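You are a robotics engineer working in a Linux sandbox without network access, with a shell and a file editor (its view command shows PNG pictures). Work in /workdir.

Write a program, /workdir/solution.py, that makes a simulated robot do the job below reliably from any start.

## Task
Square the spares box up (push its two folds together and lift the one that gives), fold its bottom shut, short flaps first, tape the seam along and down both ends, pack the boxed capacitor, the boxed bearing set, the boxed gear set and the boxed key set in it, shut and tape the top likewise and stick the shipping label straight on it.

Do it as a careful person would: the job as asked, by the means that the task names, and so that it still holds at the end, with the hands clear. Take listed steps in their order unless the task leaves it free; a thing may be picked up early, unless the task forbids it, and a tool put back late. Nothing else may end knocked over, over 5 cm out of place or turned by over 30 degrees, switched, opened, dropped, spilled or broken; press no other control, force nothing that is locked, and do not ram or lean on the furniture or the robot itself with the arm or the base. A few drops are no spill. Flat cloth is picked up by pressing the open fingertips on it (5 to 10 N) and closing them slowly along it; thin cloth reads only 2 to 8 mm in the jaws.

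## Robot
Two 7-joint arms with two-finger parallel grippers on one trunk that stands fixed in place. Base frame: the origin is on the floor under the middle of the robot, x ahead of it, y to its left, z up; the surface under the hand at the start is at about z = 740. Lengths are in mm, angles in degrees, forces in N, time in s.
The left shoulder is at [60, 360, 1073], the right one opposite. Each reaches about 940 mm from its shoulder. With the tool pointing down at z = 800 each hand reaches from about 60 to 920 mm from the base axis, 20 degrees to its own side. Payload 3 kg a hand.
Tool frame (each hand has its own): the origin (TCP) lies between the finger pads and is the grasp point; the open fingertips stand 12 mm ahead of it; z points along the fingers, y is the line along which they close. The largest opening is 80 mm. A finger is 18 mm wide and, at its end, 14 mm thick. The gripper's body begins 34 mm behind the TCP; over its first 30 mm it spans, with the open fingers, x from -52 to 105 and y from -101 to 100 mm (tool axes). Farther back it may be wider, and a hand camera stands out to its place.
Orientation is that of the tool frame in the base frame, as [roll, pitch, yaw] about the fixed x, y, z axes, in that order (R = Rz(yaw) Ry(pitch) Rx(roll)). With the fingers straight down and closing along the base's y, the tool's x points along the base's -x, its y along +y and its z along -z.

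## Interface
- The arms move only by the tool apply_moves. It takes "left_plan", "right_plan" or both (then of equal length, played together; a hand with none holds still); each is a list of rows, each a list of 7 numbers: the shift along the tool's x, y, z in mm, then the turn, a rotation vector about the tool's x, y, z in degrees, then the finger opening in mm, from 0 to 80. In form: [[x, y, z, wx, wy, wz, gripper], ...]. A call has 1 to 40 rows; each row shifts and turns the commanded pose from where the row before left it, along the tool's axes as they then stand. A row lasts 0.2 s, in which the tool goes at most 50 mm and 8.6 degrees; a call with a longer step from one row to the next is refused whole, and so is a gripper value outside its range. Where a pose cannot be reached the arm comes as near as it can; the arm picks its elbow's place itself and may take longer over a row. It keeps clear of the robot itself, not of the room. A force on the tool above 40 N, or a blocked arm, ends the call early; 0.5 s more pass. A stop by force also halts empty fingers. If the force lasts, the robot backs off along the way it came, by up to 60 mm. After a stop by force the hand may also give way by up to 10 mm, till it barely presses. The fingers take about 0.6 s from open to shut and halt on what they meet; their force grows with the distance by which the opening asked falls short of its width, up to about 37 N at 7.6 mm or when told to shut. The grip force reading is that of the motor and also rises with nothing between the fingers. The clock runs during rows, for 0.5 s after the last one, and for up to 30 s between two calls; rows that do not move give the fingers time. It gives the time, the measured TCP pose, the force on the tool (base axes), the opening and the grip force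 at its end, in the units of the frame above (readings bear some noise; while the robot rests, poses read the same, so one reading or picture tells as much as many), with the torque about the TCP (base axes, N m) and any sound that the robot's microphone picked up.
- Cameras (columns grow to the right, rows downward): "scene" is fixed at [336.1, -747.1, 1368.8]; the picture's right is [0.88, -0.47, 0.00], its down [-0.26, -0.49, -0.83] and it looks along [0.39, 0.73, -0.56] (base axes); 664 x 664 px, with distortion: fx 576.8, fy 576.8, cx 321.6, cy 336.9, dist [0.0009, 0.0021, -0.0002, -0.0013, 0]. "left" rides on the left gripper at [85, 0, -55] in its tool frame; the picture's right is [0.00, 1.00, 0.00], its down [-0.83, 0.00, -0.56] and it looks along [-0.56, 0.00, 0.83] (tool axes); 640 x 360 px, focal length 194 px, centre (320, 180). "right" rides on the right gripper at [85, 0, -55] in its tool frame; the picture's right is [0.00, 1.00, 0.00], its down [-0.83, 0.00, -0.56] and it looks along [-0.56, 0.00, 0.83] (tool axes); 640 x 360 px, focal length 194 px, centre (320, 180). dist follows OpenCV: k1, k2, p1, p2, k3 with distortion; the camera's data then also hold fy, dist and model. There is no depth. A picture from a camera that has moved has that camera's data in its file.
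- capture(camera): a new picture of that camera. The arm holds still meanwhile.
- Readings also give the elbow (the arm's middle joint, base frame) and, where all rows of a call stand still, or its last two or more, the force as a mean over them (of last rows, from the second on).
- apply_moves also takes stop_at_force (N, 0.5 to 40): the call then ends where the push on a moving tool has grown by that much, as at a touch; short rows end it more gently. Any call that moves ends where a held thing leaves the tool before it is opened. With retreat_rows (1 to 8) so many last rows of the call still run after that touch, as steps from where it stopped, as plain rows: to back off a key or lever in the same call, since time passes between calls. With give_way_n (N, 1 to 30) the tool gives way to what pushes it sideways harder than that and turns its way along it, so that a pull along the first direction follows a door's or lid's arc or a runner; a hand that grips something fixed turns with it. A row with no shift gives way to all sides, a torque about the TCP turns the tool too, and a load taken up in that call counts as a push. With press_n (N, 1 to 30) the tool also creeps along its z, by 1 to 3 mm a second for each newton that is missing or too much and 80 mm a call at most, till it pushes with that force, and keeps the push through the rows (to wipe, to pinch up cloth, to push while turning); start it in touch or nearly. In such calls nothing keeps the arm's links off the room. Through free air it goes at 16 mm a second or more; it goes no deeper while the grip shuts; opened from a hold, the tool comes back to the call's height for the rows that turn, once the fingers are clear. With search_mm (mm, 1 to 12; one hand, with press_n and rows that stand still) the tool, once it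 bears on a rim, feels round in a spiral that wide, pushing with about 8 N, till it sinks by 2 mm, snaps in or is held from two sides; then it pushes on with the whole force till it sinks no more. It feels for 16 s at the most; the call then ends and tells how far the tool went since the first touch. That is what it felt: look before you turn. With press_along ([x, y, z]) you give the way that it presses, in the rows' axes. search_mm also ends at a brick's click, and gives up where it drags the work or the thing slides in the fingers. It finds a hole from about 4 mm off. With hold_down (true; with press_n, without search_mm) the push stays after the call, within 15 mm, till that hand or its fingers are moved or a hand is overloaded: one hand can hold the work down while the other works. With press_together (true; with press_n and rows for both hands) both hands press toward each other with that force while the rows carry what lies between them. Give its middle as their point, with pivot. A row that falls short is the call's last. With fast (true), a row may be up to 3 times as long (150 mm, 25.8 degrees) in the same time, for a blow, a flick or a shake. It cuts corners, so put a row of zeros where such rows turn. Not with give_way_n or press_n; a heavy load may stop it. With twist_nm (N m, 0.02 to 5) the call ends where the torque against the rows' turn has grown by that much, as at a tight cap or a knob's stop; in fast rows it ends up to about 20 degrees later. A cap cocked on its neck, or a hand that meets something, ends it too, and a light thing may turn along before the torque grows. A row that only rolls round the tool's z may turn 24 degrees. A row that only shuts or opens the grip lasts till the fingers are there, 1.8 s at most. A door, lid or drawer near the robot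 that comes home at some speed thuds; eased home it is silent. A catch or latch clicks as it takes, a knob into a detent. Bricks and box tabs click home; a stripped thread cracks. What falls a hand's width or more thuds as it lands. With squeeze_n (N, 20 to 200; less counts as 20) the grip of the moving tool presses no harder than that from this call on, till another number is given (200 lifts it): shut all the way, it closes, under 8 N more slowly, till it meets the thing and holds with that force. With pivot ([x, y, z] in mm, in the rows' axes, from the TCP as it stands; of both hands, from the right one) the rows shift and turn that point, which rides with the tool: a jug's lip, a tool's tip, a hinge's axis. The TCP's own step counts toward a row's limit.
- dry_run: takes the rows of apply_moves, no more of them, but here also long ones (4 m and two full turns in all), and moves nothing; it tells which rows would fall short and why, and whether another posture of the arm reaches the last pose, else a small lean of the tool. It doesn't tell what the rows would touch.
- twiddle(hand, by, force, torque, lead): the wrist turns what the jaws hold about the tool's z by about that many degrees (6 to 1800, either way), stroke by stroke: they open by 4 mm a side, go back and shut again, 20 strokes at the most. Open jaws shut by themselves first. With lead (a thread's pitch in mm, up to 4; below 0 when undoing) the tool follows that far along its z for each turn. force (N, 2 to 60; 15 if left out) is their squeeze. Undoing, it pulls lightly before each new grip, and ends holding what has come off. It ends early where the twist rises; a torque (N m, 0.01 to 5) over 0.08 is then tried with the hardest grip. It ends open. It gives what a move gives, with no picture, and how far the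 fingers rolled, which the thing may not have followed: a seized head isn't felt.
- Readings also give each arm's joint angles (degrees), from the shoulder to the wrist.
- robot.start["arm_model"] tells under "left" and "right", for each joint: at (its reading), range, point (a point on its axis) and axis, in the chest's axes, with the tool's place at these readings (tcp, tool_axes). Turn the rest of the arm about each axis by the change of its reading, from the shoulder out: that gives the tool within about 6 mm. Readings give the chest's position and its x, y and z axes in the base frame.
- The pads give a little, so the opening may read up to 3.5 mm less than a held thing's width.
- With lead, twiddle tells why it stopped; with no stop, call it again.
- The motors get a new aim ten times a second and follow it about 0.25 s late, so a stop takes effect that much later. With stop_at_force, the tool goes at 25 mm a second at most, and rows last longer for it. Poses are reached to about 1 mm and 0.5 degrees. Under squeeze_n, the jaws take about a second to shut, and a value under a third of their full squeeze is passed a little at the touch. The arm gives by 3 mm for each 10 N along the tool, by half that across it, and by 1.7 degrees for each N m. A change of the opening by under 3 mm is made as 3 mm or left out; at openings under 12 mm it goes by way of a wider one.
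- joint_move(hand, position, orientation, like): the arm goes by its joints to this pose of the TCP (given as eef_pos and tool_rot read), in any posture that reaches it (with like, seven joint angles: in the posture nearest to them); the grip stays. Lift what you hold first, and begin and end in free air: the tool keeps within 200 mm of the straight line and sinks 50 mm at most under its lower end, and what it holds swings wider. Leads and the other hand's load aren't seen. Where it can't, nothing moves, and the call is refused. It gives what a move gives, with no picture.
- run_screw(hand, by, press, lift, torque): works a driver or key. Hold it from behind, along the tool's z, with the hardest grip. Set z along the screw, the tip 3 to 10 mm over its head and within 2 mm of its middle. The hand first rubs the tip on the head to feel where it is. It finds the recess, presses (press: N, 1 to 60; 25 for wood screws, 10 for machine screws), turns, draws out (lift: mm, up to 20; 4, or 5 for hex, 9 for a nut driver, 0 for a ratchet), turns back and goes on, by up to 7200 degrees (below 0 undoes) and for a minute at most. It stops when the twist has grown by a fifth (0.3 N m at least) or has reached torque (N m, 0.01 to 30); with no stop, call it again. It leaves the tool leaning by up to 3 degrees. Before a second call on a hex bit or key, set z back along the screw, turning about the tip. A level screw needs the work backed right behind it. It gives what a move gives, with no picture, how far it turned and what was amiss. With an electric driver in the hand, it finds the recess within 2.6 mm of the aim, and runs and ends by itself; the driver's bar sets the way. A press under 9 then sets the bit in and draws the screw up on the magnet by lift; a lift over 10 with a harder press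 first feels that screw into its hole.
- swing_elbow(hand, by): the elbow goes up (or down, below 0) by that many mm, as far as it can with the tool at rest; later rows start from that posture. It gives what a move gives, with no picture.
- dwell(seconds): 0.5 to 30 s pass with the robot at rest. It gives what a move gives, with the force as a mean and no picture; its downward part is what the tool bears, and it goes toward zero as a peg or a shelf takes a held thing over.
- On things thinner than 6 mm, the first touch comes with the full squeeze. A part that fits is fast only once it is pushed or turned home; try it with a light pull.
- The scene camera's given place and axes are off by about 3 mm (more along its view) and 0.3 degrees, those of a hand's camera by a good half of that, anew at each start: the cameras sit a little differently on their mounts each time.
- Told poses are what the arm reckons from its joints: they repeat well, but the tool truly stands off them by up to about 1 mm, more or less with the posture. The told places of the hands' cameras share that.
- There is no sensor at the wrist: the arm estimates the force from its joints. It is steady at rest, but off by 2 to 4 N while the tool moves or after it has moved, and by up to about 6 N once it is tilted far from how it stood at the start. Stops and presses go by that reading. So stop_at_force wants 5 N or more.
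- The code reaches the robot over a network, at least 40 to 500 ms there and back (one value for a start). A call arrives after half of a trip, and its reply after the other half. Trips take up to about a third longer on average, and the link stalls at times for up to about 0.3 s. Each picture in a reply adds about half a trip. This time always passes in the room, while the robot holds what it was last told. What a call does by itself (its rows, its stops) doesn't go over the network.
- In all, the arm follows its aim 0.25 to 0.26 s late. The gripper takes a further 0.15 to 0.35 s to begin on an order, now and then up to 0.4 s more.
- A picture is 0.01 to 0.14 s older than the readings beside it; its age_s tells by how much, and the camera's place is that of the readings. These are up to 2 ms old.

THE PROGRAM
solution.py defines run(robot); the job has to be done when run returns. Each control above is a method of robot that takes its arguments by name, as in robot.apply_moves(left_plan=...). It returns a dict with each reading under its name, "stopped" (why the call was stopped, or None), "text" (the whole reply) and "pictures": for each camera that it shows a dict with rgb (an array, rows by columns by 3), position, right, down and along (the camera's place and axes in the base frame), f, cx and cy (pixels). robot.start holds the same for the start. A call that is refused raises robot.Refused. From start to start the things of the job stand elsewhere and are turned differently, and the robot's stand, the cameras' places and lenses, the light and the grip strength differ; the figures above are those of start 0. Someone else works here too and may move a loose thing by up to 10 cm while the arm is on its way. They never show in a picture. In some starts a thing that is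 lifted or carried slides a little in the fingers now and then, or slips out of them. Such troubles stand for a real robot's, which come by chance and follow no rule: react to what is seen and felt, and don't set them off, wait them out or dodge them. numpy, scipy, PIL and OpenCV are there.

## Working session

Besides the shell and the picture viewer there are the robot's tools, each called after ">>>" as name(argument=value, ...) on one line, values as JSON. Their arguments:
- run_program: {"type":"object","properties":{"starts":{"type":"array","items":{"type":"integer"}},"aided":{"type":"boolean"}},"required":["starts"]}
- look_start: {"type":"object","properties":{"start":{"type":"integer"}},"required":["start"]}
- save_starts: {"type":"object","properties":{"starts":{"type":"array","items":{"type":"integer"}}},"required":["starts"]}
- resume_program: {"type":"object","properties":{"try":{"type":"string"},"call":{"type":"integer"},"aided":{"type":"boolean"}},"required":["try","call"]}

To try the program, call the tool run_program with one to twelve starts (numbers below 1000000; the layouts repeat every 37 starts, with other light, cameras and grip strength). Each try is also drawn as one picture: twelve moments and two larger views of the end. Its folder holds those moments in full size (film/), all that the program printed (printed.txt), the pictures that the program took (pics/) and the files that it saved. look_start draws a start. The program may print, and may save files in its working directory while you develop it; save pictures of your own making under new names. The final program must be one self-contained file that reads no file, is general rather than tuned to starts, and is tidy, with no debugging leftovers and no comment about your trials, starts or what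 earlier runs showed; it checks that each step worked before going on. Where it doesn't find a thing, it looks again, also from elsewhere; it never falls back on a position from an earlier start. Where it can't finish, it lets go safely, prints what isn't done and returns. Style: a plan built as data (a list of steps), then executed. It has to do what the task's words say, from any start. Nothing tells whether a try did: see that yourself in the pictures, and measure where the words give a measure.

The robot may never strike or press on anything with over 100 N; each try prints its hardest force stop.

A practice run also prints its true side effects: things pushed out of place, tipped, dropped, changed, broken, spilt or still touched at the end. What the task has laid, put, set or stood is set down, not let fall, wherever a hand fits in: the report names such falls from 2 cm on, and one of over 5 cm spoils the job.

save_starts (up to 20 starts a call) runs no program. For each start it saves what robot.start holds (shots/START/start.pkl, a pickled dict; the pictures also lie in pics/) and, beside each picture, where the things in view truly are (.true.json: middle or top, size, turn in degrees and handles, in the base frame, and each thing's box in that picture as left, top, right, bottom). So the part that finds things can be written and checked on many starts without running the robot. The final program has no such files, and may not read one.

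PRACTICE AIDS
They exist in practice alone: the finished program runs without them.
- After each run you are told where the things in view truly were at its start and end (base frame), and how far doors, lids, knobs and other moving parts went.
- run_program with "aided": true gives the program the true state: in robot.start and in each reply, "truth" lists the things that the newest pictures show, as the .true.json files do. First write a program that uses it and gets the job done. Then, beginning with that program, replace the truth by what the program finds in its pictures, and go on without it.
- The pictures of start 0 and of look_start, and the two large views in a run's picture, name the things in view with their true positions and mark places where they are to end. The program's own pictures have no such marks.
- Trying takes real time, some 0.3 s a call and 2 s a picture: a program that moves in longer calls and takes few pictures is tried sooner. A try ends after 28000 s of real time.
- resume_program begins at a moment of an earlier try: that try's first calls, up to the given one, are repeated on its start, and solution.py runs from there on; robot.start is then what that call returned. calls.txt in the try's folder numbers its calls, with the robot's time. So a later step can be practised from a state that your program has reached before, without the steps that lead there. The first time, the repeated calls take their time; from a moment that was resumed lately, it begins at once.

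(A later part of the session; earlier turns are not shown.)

```bash
cd /workdir && cat src/50_scene.py src/60_box.py
```

```text
# ---------------------------------------------------------------------------- the workbench

@dataclass(frozen=True)
class Thing:
    """Something on the table: how it looks, and where and with which hands to search for it."""
    name: str
    shape: list
    looks: object
    hands: tuple
    region: Frame
    reach: tuple
    swing: float
    footprint: tuple
    least: float


FLAT = Thing("flat box", FLAT_BOX, View.card, HANDS, Frame(630, -80, 0), (200, 300), 90, (370, 255), 0.5)
TRAY = Thing("picking board", BOARD, View.card, ("left",), Frame(670, 290, 0), (220, 220), 90, BOARD_SIZE[:2], 0.4)
GUN = Thing("tape gun", GUN_RED, View.red, ("right",), Frame(630, -450, 0), (200, 200), 60, (307, 130), 0.45)
FEEDER = Thing("label", LABEL, View.label, HANDS, Frame(840, -290, 0), (170, 210), 50, (150, 125, 15), 0.6)


@dataclass(frozen=True)
class Carton:
    """How a boxed part lies: its length, width and height so, and the height of what it lies on."""
    size: tuple
    foot: float

    @property
    def shape(self):
        return cuboid(*self.size[:2], self.foot, self.foot + self.size[2])


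@dataclass(frozen=True)
class Load:
    """What a hand carries: how wide it is, and the waypoint at which it can be put back, if any."""
    width: float
    home: tuple = None


class Bench:
    """What is known about the table and the things on it."""

    def __init__(self, robot):
        self.arms = Arms(robot)
        self.edge = None
        self.places = {}
        self.box, self.stance, self.form = None, LYING, Form(0)
        self.station, self.views = None, []
        self.gun_home, self.gun_leeway = None, 32.0
        self.loads, self.slots = {}, {}

    @property
    def mid(self):
        return self.stance.mid(self.form)

    def holds(self, hand):
        return hand in self.loads and abs(self.arms.width(hand) + 1 - self.loads[hand].width) < 5

    def clearance(self, hand, waypoint, joints):
        """How far a hand at a waypoint and its forearm stay from the standing box."""
        forearm = np.linspace(*self.arms.models[hand].forward(joints)[3][3:5], 5)
        balls = self.box.local(np.vstack([waypoint[0] + HAND[:, :3] @ waypoint[1].T, forearm]))
        corners = np.vstack(self.stance.shape(self.form))
        beyond = np.maximum(np.maximum(balls - corners.max(axis=0), corners.min(axis=0) - balls), 0)
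        return (np.linalg.norm(beyond, axis=1) - np.r_[HAND[:, 3], np.full(5, FOREARM)]).min()

    def easiest(self, hand, options):
        """Of some (waypoint, cost), the waypoint that suits the arm and spares the box best, and its clearance."""
        rated = []
        for waypoint, cost in options:
            joints, effort = self.arms.models[hand].posture([waypoint], [waypoint], np.inf)
            clearance = self.clearance(hand, waypoint, joints)
            rated.append((waypoint, clearance, -effort - 10 * max(0, effort - 4) - cost - max(0, 15 - clearance)))
        return best(rated)[:2]

    def take(self, hand, name, way, load, squeeze):
        """Lead the open hand through some waypoints and shut it on a thing."""
        if self.arms.go(hand, *way, step=5, stop_at_force=9):
            raise Trouble(f"the hand met the {name} instead of taking it")
        self.arms.grip([hand], 0, squeeze_n=squeeze)
        self.loads[hand] = load
        if not self.holds(hand):
            raise Trouble(f"the hand missed the {name}")

    def release(self, hand, gap):
        self.arms.grip([hand], min(80, self.loads[hand].width + gap), squeeze_n=200)
        del self.loads[hand]

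    def put_back(self, hand):
        """Set what a hand carries down where it belongs, and draw the hand clear."""
        arms, home = self.arms, self.loads[hand].home
        arms.go(hand, shifted(home, 150 * Z), spin=6, step=35)
        arms.go(hand, shifted(home, 25 * Z), step=20)
        arms.go(hand, shifted(home, -4 * Z), step=3, stop_at_force=8)
        self.release(hand, 30)
        arms.go(hand, backed(home, 70), step=20)

    def carry_back(self, hand):
        home = self.loads[hand].home
        self.arms.travel({hand: reachable(hand, raised(home, 400))}, ahead=lambda _: [home])
        self.put_back(hand)

    def views_from(self, x, y, height):
        """Pictures from both hands, with their cameras toward the robot."""
        goals = {hand: (np.array([x, y + SIDE[hand] * 240, TABLE + height]), tool(-Z, -X), 80) for hand in HANDS}
        return dict(zip(HANDS, self.arms.peer(goals)))

    def views_of(self, frame, height, hands=HANDS):
        """Pictures of a place from its left and from its right."""
        self.views = self.arms.peer({hand: (frame.at(up=height) + SIDE[hand] * 125 * Y - 25 * X, tool(-Z, SIDE[hand] * Y), 80)
                                     for hand in hands})
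        return self.views

    def search(self, things):
        """Find things from high up, from one place after the other until all are seen."""
        for x, y in LOOKOUTS:
            views = self.views_from(x, y, 410)
            self.edge = self.edge or np.mean([table_edge(view) for view in views.values()])
            for thing in list(things):
                evidence = [(views[hand], thing.looks(views[hand])) for hand in thing.hands]
                frame, quality = fit(evidence, thing.shape, thing.region, thing.reach, thing.swing, 12)
                if quality > thing.least:
                    self.places[thing.name] = frame
                    things = [other for other in things if other is not thing]
            if not things:
                return
        raise Trouble("not found: " + ", ".join(thing.name for thing in things))

    def see(self, thing, hand, path):
        """Look closely at a thing. For a place of it, path gives the waypoint to look from and those that follow."""
        for _ in range(4):
            guess = self.places[thing.name]
            first, *rest = path(guess)
            evidence = [(view, thing.looks(view)) for view in self.arms.peer({hand: first}, ahead=lambda _: rest)]
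            frame, quality = fit(evidence, thing.shape, guess, (120, 120), 45, 8)
            if quality < thing.least:
                self.search([thing])
                continue
            self.places[thing.name] = frame = refine(evidence, lambda: thing.shape, frame, spacing=5)[0]
            if frame.distance(guess) < 20 and abs(frame.yaw - guess.yaw) < 12:
                return frame
        raise Trouble(f"the {thing.name} is not to be seen")

    def find_part(self, view, part, least):
        """The carton and its place that fit a view best, or None. It may lie on any face, on or off the board."""
        evidence, (length, width, height) = [(view, view.carton(part.colour))], part.size
        board, found = self.places[TRAY.name], [(None, least)]
        for blob in blobs(view, view.tinted(part.colour), 35, 50)[:5]:
            if (span("left", blob, -Z) > 860 or self.box.holds(blob, 2 * HALF_LONG + 40, 2 * HALF_WIDE + 20)
                    or self.places[GUN.name].holds(blob, *GUN.footprint)):
                continue
            foot = BOARD_SIZE[2] * board.holds(blob, BOARD_SIZE[0] + 20, BOARD_SIZE[1] + 20)
            for size, yaw in product((part.size, (length, height, width), (width, height, length)), (0, 90)):
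                carton = Carton(size, foot)
                place, sharpness = fit(evidence, carton.shape, Frame(*blob[:2], yaw), (40, 40), 45, 7)
                place, _, quality = refine(evidence, lambda: carton.shape, place, spacing=4)
                found.append(((carton, place), sharpness * quality * (1 if size == part.size else 0.85)))
        return best(found)[0]

    def see_part(self, part, stance):
        """Search for a boxed part, then look at it from the waypoint that stance gives for it."""
        board = self.places[TRAY.name]
        for x, y, height in ((board.x - 60, board.y, 190), (board.x - 90, board.y, 340), (470, 230, 380), (520, -20, 380)):
            goal, guess = (np.array([x, y, TABLE + height]), tool(-Z, -X), 80), None
            for _ in range(4):
                found = self.find_part(*self.arms.peer({"left": goal}), part, 0.36 if guess else 0.15)
                if not found:
                    break
                if guess and found[1].distance(guess) < 25:
                    return found
                goal, guess = stance(*found), found[1]
        raise Trouble(f"the {part.name} is not to be seen")

    def see_flat_box(self):
        """Look at the flat box; u comes to point from the fold that lies on the table to the other."""
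        for _ in range(3):
            guess = self.places[FLAT.name]
            views = self.views_of(guess, CLEAR)
            evidence = [(view, view.card()) for view in views]
            box, quality = fit(evidence, FLAT_BOX, guess, (130, 130), 90, 14)
            if quality < FLAT.least:
                self.search([FLAT])
                continue
            box = refine(evidence, lambda: FLAT_BOX, box)[0]
            self.places[FLAT.name] = self.box = box.moved(by=180 * (slot_side(views, box) < 0))
            if box.distance(guess) < 50:
                return self.box
        raise Trouble("the flat box is not to be seen")

    def see_box(self, hands=HANDS, stance=None, **angles):
        """Look at the opened box.

        The keywords give the angles to try for what has changed in its form, and a new stance that it may be in.
        """
        forms = [replace(Form() if stance else self.form, **dict(zip(angles, values))) for values in product(*angles.values())]
        states = [(stance or self.stance, form) for form in forms] + [(self.stance, self.form)] * bool(stance)
        for _ in range(3):
            guess = self.box
            evidence = [(view, view.card()) for view in self.views_of(guess, 370, hands)]
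            for search in ((24, 9, 6), (130, 90, 14)):
                *state, quality = best(match(evidence, *state, guess, *search) for state in states)
                if quality > 0.55:
                    break
            else:
                break
            self.box, self.stance, self.form = state
            if self.box.distance(guess) < 50:
                return self.form
        raise Trouble("the box is not where, or not as, it should be")

    def watch_box(self, hand):
        """See with one hand whether the box is still where it was, and park that hand."""
        box, form = self.box, self.form
        self.see_box([hand])
        self.form = form
        if self.box.distance(box) < 9 and abs(self.box.yaw - box.yaw) < 4:
            self.box = box
        self.arms.park(hand)

    def roomiest(self, x, yaws, oblongs, work, keep_free=(), turns=(0,)):
        """A place for the box, if possible at x and the first of some yaws, with room and within easy reach.

        oblongs (length, width) about the box have to be free, also while it passes through some turns.
        work lists (hand, place of the TCP, direction of the fingers) about it.
        """
        things = np.vstack([self.places[thing.name].place(border(*thing.footprint)) for thing in (TRAY, GUN, FEEDER)])
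        obstacles = np.vstack([things, *keep_free])
        halves = np.array(oblongs)[:, None] / 2

        def merit(frame):
            rooms = np.min([(np.abs(frame.moved(by=angle).local(obstacles)[:, :2]) - halves).max(axis=2).min(axis=0)
                            for angle in turns], axis=0)
            room, collision = rooms.min(), -min(rooms[:len(things)].min(), 0)
            overhang = self.edge - frame.place(rectangle(2 * HALF_LONG, 2 * HALF_WIDE, 0))[:, 0].min()
            strain = 0.0
            for hand, place, fingers in work:
                position, fingers = frame.place(place), unit(frame.place(fingers) - frame.at())
                length, from_trunk = span(hand, position, fingers), np.linalg.norm((position - 207 * fingers)[:2])
                strain += max(length - FAR, NEAR - length, 0) + max(190 - from_trunk, 0) + 0.01 * length
            return (0.4 * min(room, 45) + 3 * min(room - 8, 0) - 3 * collision - strain
                    - 0.5 * max(overhang + 12, 0) - 0.1 * abs(frame.x - x) - 0.3 * abs(frame.yaw - yaws[0]))

        xs = max(self.edge + 65, 500) + np.arange(0, 170, 15)
        return max((Frame(*values) for values in product(xs, range(-270, 170, 15), yaws)), key=merit)

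    def flat_spot(self, box):
        """Where the flat box can be pushed open and stood up, turned toward that as far as it can be at one go."""
        yaw = box.yaw + np.clip(-90 - box.yaw, -80, 80)
        work = [("left", (-47, -170, 150), (0, 4, -1)), ("left", (-92, 77, 250), -Z)] if yaw == -90 else [("left", Z, -Z)]
        return self.roomiest(590, [yaw], [(380, 255), (440, 100)], work, turns=steps(box.yaw - yaw, 0, 15))

    def spot(self, lengthwise):
        """Where the standing box has room for the work on it, lengthwise or crosswise to the robot."""
        if not lengthwise:
            return self.roomiest(560, [-90], [(300, 200), (420, 60)], [("left", (-92, 77, 250), -Z), ("right", (92, -77, 250), -Z)])
        mid, yaws = self.mid, [0, -5, -10, -15]
        work = [("right", (207, 0, mid + 195), Y), ("right", (-286, 0, mid + 140), Y),
                ("left", (20, 57, mid + 60), (0, -2, -3)), ("left", (0, 48, mid + 150), -Z)]
        if self.stance == BOTTOM_UP:
            return self.roomiest(600, yaws, [(290, 170), (150, 400)], work)
        peeling = self.places[FEEDER.name].place(border(180, 145, -140, 42))
        return self.roomiest(600, yaws, [(250, 190), (420, 60)], work + [("left", (48, -22, 120), (0, -2, -3))], [peeling])

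    def packing_spot(self, stray):
        gripping = [self.places[TRAY.name].place(border(BOARD_SIZE[0] + 100, BOARD_SIZE[1] + 100))]
        if stray:
            gripping += [stray.place(disc((0, 0), radius, 0)) for radius in (60, 170)]
        return self.roomiest(560, [PACKING_YAW], [(227, 170)], [("left", (17, -16, 55), (-1, 0, -4))], gripping)


def survey(bench):
    bench.search([FLAT, TRAY, GUN, FEEDER])


def is_surveyed(bench):
    return all(thing.name in bench.places for thing in (FLAT, TRAY, GUN, FEEDER))


# ---------------------------------------------------------------------------- squaring the box up

def drag_flat_box(arms, box, goal):
    """Press the flat box with both hands, slide it to a place and turn it there."""
    line = Frame(box.x, box.y, -90 - (goal.yaw - box.yaw) / 2)
    there = Frame(goal.x, goal.y, line.yaw)

    def press(frame, hand, height):
        outward, lean = -SIDE[hand] * frame.u, 12 * ramp(span(hand, line.at(up=50), -Z), 690, 740)
        return tips_at(frame.at(0, -45, height) + 100 * outward, leaning(outward, lean), outward, 40)

    arms.travel_both(lambda hand: press(line, hand, 90))
    arms.both(lambda hand: [press(line, hand, 20)], step=25)
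    arms.both(lambda hand: [press(line, hand, 6)], step=4, rest=1)
    path = [there.moved(by=angle) for angle in steps(0, goal.yaw - box.yaw, 6)]
    arms.both(lambda hand: [press(frame, hand, 6) for frame in path], step=14)
    arms.both(lambda hand: [press(path[-1], hand, 30)], step=15)


def place_flat_box(bench):
    """Bring the flat box to lie across the table, bottom flaps toward the robot, with room at its folds."""
    for _ in range(7):
        box = bench.see_flat_box().facing(-90, 360)
        goal = bench.flat_spot(box)
        if abs(box.yaw + 90) < 6 and box.distance(goal) < 22:
            return
        drag_flat_box(bench.arms, box, goal)
        bench.places[FLAT.name] = goal
    raise Trouble("the flat box does not follow the hands")


def fold_pushers(box, corner, roll, push):
    """Waypoints of two shut hands that hold the box by its outer folds at a corner angle.

    At roll 0 the box rests on its short wall, at 1 the folds are level, at 2 it rests on its long wall.
    """
    long, short = 2 * HALF_LONG, 2 * HALF_WIDE
    level = np.degrees(np.arctan2(long * sin(corner), short + long * cos(corner)))
    tilt = np.interp(roll, [0, 1, 2], [0, level, corner])
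    foot = box.at(HALF_LONG - HALF_WIDE, 0, CARD + 1 + 2 * min(roll, 2 - roll))
    folds = {"left": foot + long * (Z * sin(corner - tilt) - box.u * cos(corner - tilt)),
             "right": foot + short * (Z * sin(tilt) + box.u * cos(tilt))}
    inward = unit(folds["right"] - folds["left"]) * (push - 1.4 * CARD * min(1.41, 1 / cos(corner / 2)) * sin(corner / 2))
    leans = {"left": np.clip((corner - 60) * 0.5, 0, 36), "right": np.clip((corner - 90) * 0.3, 0, 10)}
    waypoints = {}
    for hand in HANDS:
        outward = -SIDE[hand] * box.u
        camera, _, fingers = tool(leaning(outward, leans[hand]), outward).T
        waypoints[hand] = tips_at(folds[hand] + SIDE[hand] * inward + 3 * fingers + 9 * camera, fingers, camera, 0)
    return waypoints


def open_box(bench):
    """Push the folds together, lift the one that gives and bend the creases past square."""
    arms = bench.arms
    place_flat_box(bench)
    box = bench.box

    def follow(states, **options):
        arms.both(lambda hand: [fold_pushers(box, *state)[hand] for state in states], **options)

    apart = fold_pushers(box, 0, 0, -11)
    arms.travel_both(lambda hand: shifted(apart[hand], 90 * Z, 0))
    arms.both(lambda hand: [shifted(apart[hand], 18 * Z)], step=25)
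    if arms.both(lambda hand: [apart[hand]], step=4, stop_at_force=12):
        raise Trouble("a hand met something beside the flat box")
    follow([(0, 0, 7)], step=3, rest=2)
    follow([(corner, 0, 8) for corner in range(2, 17, 2)], step=6, rest=2)
    follow([(corner, ramp(corner, 16, 46), 8 - 5 * ramp(corner, 16, 50)) for corner in range(18, 131, 4)], step=12)
    arms.wait(6)
    follow([(corner, 2 - ramp(corner, 40, 90), 3) for corner in range(126, 39, -4)], step=15)
    arms.both(lambda hand: [shifted(arms.aim[hand], -SIDE[hand] * 40 * box.u)], step=10)
    bench.box = box.moved(-25)


def is_open(bench):
    return bench.see_box(corner=(30, 55)).corner > 30


def pinch(box, hand, mid, opening=None, lift=0.0, corner=90.0, along=85.0, lean=0.0, spread=0.0):
    """The waypoint at which a hand holds a long flap of the standing box near its upper corner."""
    side, slant = SIDE[hand], HALF_WIDE + CARD / 2
    hinge = box.at(side * (slant * cos(corner) - along), side * slant * sin(corner), mid + LONG_HINGE)
    bend = turn(box.u, -side * spread)
    axes = bend @ tool(leaning(-side * box.u, lean), -side * box.u)
    return hinge + bend @ Z * (FLAP - 6 + lift), axes, opening


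def check_pinch(arms, hands):
    for hand in hands:
        if not 1.2 < arms.width(hand) < 6:
            raise Trouble(f"the {hand} hand does not hold its flap")


def stand_box(bench):
    """Take the lying box by its upper long flap and stand it on its top flaps."""
    arms, box, corner = bench.arms, bench.box, bench.form.corner
    goal, lying, standing = bench.spot(lengthwise=False), LYING.mid(bench.form), BOTTOM_UP.mid(bench.form)

    def hold(share, lift=0.0, opening=None):
        frame = box.toward(goal, share)
        position, axes, _ = pinch(frame, "left", 0, lift=lift, corner=corner, along=92)
        tip = turn(frame.u, 90 * (1 - share))
        height = np.interp(share, [0, 0.2, 0.8, 1], [lying, 165, 165, standing + 8])
        return frame.at(up=height) + tip @ (position - frame.at()), turn(frame.u, -14 * (1 - share)) @ tip @ axes, opening

    arms.travel({"left": shifted(hold(0, 45), 70 * Z, 45), "right": parked("right")})
    arms.go("left", hold(0, 45), step=25)
    if arms.go("left", hold(0), step=5, stop_at_force=10):
        raise Trouble("the hand met the flap instead of taking it")
    arms.grip(["left"], 0)
    check_pinch(arms, ["left"])
    arms.go("left", *[hold(share) for share in steps(0.1, 1, 0.1)], step=20, spin=5, rest=2)
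    check_pinch(arms, ["left"])
    arms.go("left", shifted(hold(1), -8 * Z), step=3, rest=1)
    arms.grip(["left"], 40)
    bench.box = goal


def is_standing(bench):
    bench.see_box(stance=BOTTOM_UP, corner=(55, 75))
    return bench.stance == BOTTOM_UP


def take_flaps(bench, ahead, **stance):
    """Pinch both long flaps of the standing box; ahead gives for each hand where it will take its flap."""
    arms, spread = bench.arms, {"left": -bench.form.left, "right": -bench.form.right}

    def hold(hand, opening=None, lift=0.0):
        return pinch(bench.box, hand, bench.mid, opening, lift, bench.form.corner, spread=max(0, spread[hand]), **stance)

    arms.travel_both(lambda hand: hold(hand, 50, 45), ahead=lambda hand: [hold(hand), *ahead(hand)])
    if arms.both(lambda hand: [hold(hand)], step=5, stop_at_force=10):
        raise Trouble("a hand met a flap instead of taking it")
    arms.grip(HANDS, 0)
    check_pinch(arms, HANDS)


def release_flaps(arms):
    arms.grip(HANDS, 44)
    arms.both(lambda hand: [backed(arms.aim[hand], 45)], step=25)


def square_box(bench):
    """Bend the standing box past square by its long flaps, so that it stays square."""
    arms, stance = bench.arms, {"along": 92, "lean": 15}
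    start, goal, corner = bench.box, bench.spot(lengthwise=False), bench.form.corner
    farthest = 132 if corner < 90 else 75

    def hold(box, corner, hand):
        return pinch(box, hand, bench.mid, corner=corner, **stance)

    take_flaps(bench, lambda hand: [hold(goal, farthest, hand)], **stance)
    arms.both(lambda hand: [hold(start.toward(goal, share), corner + (farthest - corner) * share, hand)
                            for share in steps(0, 1, 0.08)], step=10, rest=10)
    arms.both(lambda hand: [hold(goal, angle, hand) for angle in steps(farthest, 90, 6)], step=10, rest=2)
    release_flaps(arms)
    bench.box = goal


def is_square(bench):
    return abs(bench.see_box(corner=(70, 90)).corner - 90) < 3


def slide_box(bench, goal, spreads=()):
    """Take the standing box by its long flaps, set these upright, slide the box to a place and spread them there."""
    arms = bench.arms
    bench.box = start = bench.box.facing(-45)
    take_flaps(bench, lambda hand: [pinch(start, hand, bench.mid)] + [pinch(goal, hand, bench.mid, spread=angle)
                                                                      for angle in (0, *spreads)])
    arms.both(lambda hand: [pinch(start, hand, bench.mid, corner=bench.form.corner)], step=7, spin=5)
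    arms.both(lambda hand: [pinch(start.toward(goal, share), hand, bench.mid) for share in steps(0, 1, 0.06)],
              step=15, rest=1)
    bench.box = bench.station = goal
    for first, last in zip((0, *spreads), spreads):
        arms.both(lambda hand: [pinch(goal, hand, bench.mid, spread=angle) for angle in steps(first, last, 5)],
                  step=7, rest=12 if last > first else 1)
    release_flaps(arms)


def turn_box(bench, lengthwise):
    slide_box(bench, bench.spot(lengthwise))


def is_turned(bench, lengthwise):
    bench.see_box(right=(0, -20), left=(0, -20))
    goal = bench.spot(lengthwise)
    return abs(wrap(bench.box.yaw - goal.yaw, 180)) < 6 and bench.box.distance(goal) < 18


def settle_box(bench):
    """If the folded box has been pushed off its place, slide it back with open hands astride two opposite corners."""
    arms, start, goal = bench.arms, bench.box.facing(0), bench.station
    if start.distance(goal) < 35 and abs(start.yaw - goal.yaw) < 12:
        return

    def fork(box, hand, gap, up=-27):
        side = SIDE[hand]
        outward = side * unit(box.v - box.u)
        corner = box.at(-side * (HALF_LONG + CARD), side * (HALF_WIDE + CARD), bench.mid + LONG_HINGE + up)
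        return tips_at(corner + (gap - 31) * outward, leaning(side * box.v, 20), outward, 80)

    path = [start.toward(goal, share) for share in steps(0, 1, 0.1)]
    arms.travel_both(lambda hand: fork(start, hand, 16, 45), ahead=lambda hand: [fork(box, hand, 0) for box in path])
    if arms.both(lambda hand: [fork(start, hand, 16)], step=5, stop_at_force=10):
        raise Trouble("a hand met the box instead of going astride it")
    arms.both(lambda hand: [fork(box, hand, 2) for box in path], step=8, spin=4, rest=1)
    arms.both(lambda hand: [fork(goal, hand, 12), fork(goal, hand, 12, 60)], step=15)
    bench.box = goal
    bench.see_box()


def turn_over(bench):
    """Clamp the box between both hands, by its long walls, and roll it end over end."""
    arms, box = bench.arms, bench.box.facing(0)
    grip_height, height = 97.0, bench.mid + LID + 1

    def clamp(hand, angle, gap, lift):
        inward, camera, lean = -SIDE[hand] * box.v, turn(box.v, angle) @ -Z, 11 * cos(angle)
        up = (HALF_LONG + CARD) * sin(angle) + max(grip_height * cos(angle), (grip_height - height) * cos(angle))
        tips = box.at(up=up + lift) - inward * (HALF_WIDE + CARD + 7 * abs(sin(lean)) + gap)
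        return tips_at(tips, inward * cos(lean) + camera * sin(lean), camera, 80)

    arms.travel_both(lambda hand: clamp(hand, 0, 45, 120))
    if arms.both(lambda hand: [clamp(hand, 0, 20, 30), clamp(hand, 0, 10, 0)], step=25):
        raise Trouble("a hand met something beside the box")
    arms.both(lambda hand: [clamp(hand, 0, -4, 0)], step=4, rest=2)
    arms.both(lambda hand: [clamp(hand, angle, -4, 12) for angle in range(0, 181, 6)], step=15)
    arms.both(lambda hand: [clamp(hand, 180, -4, -2)], step=3, rest=2)
    arms.both(lambda hand: [clamp(hand, 180, 20, 0), clamp(hand, 180, 60, 200)], step=25)


def is_upright(bench):
    bench.see_box(stance=UPRIGHT)
    return bench.stance == UPRIGHT
```

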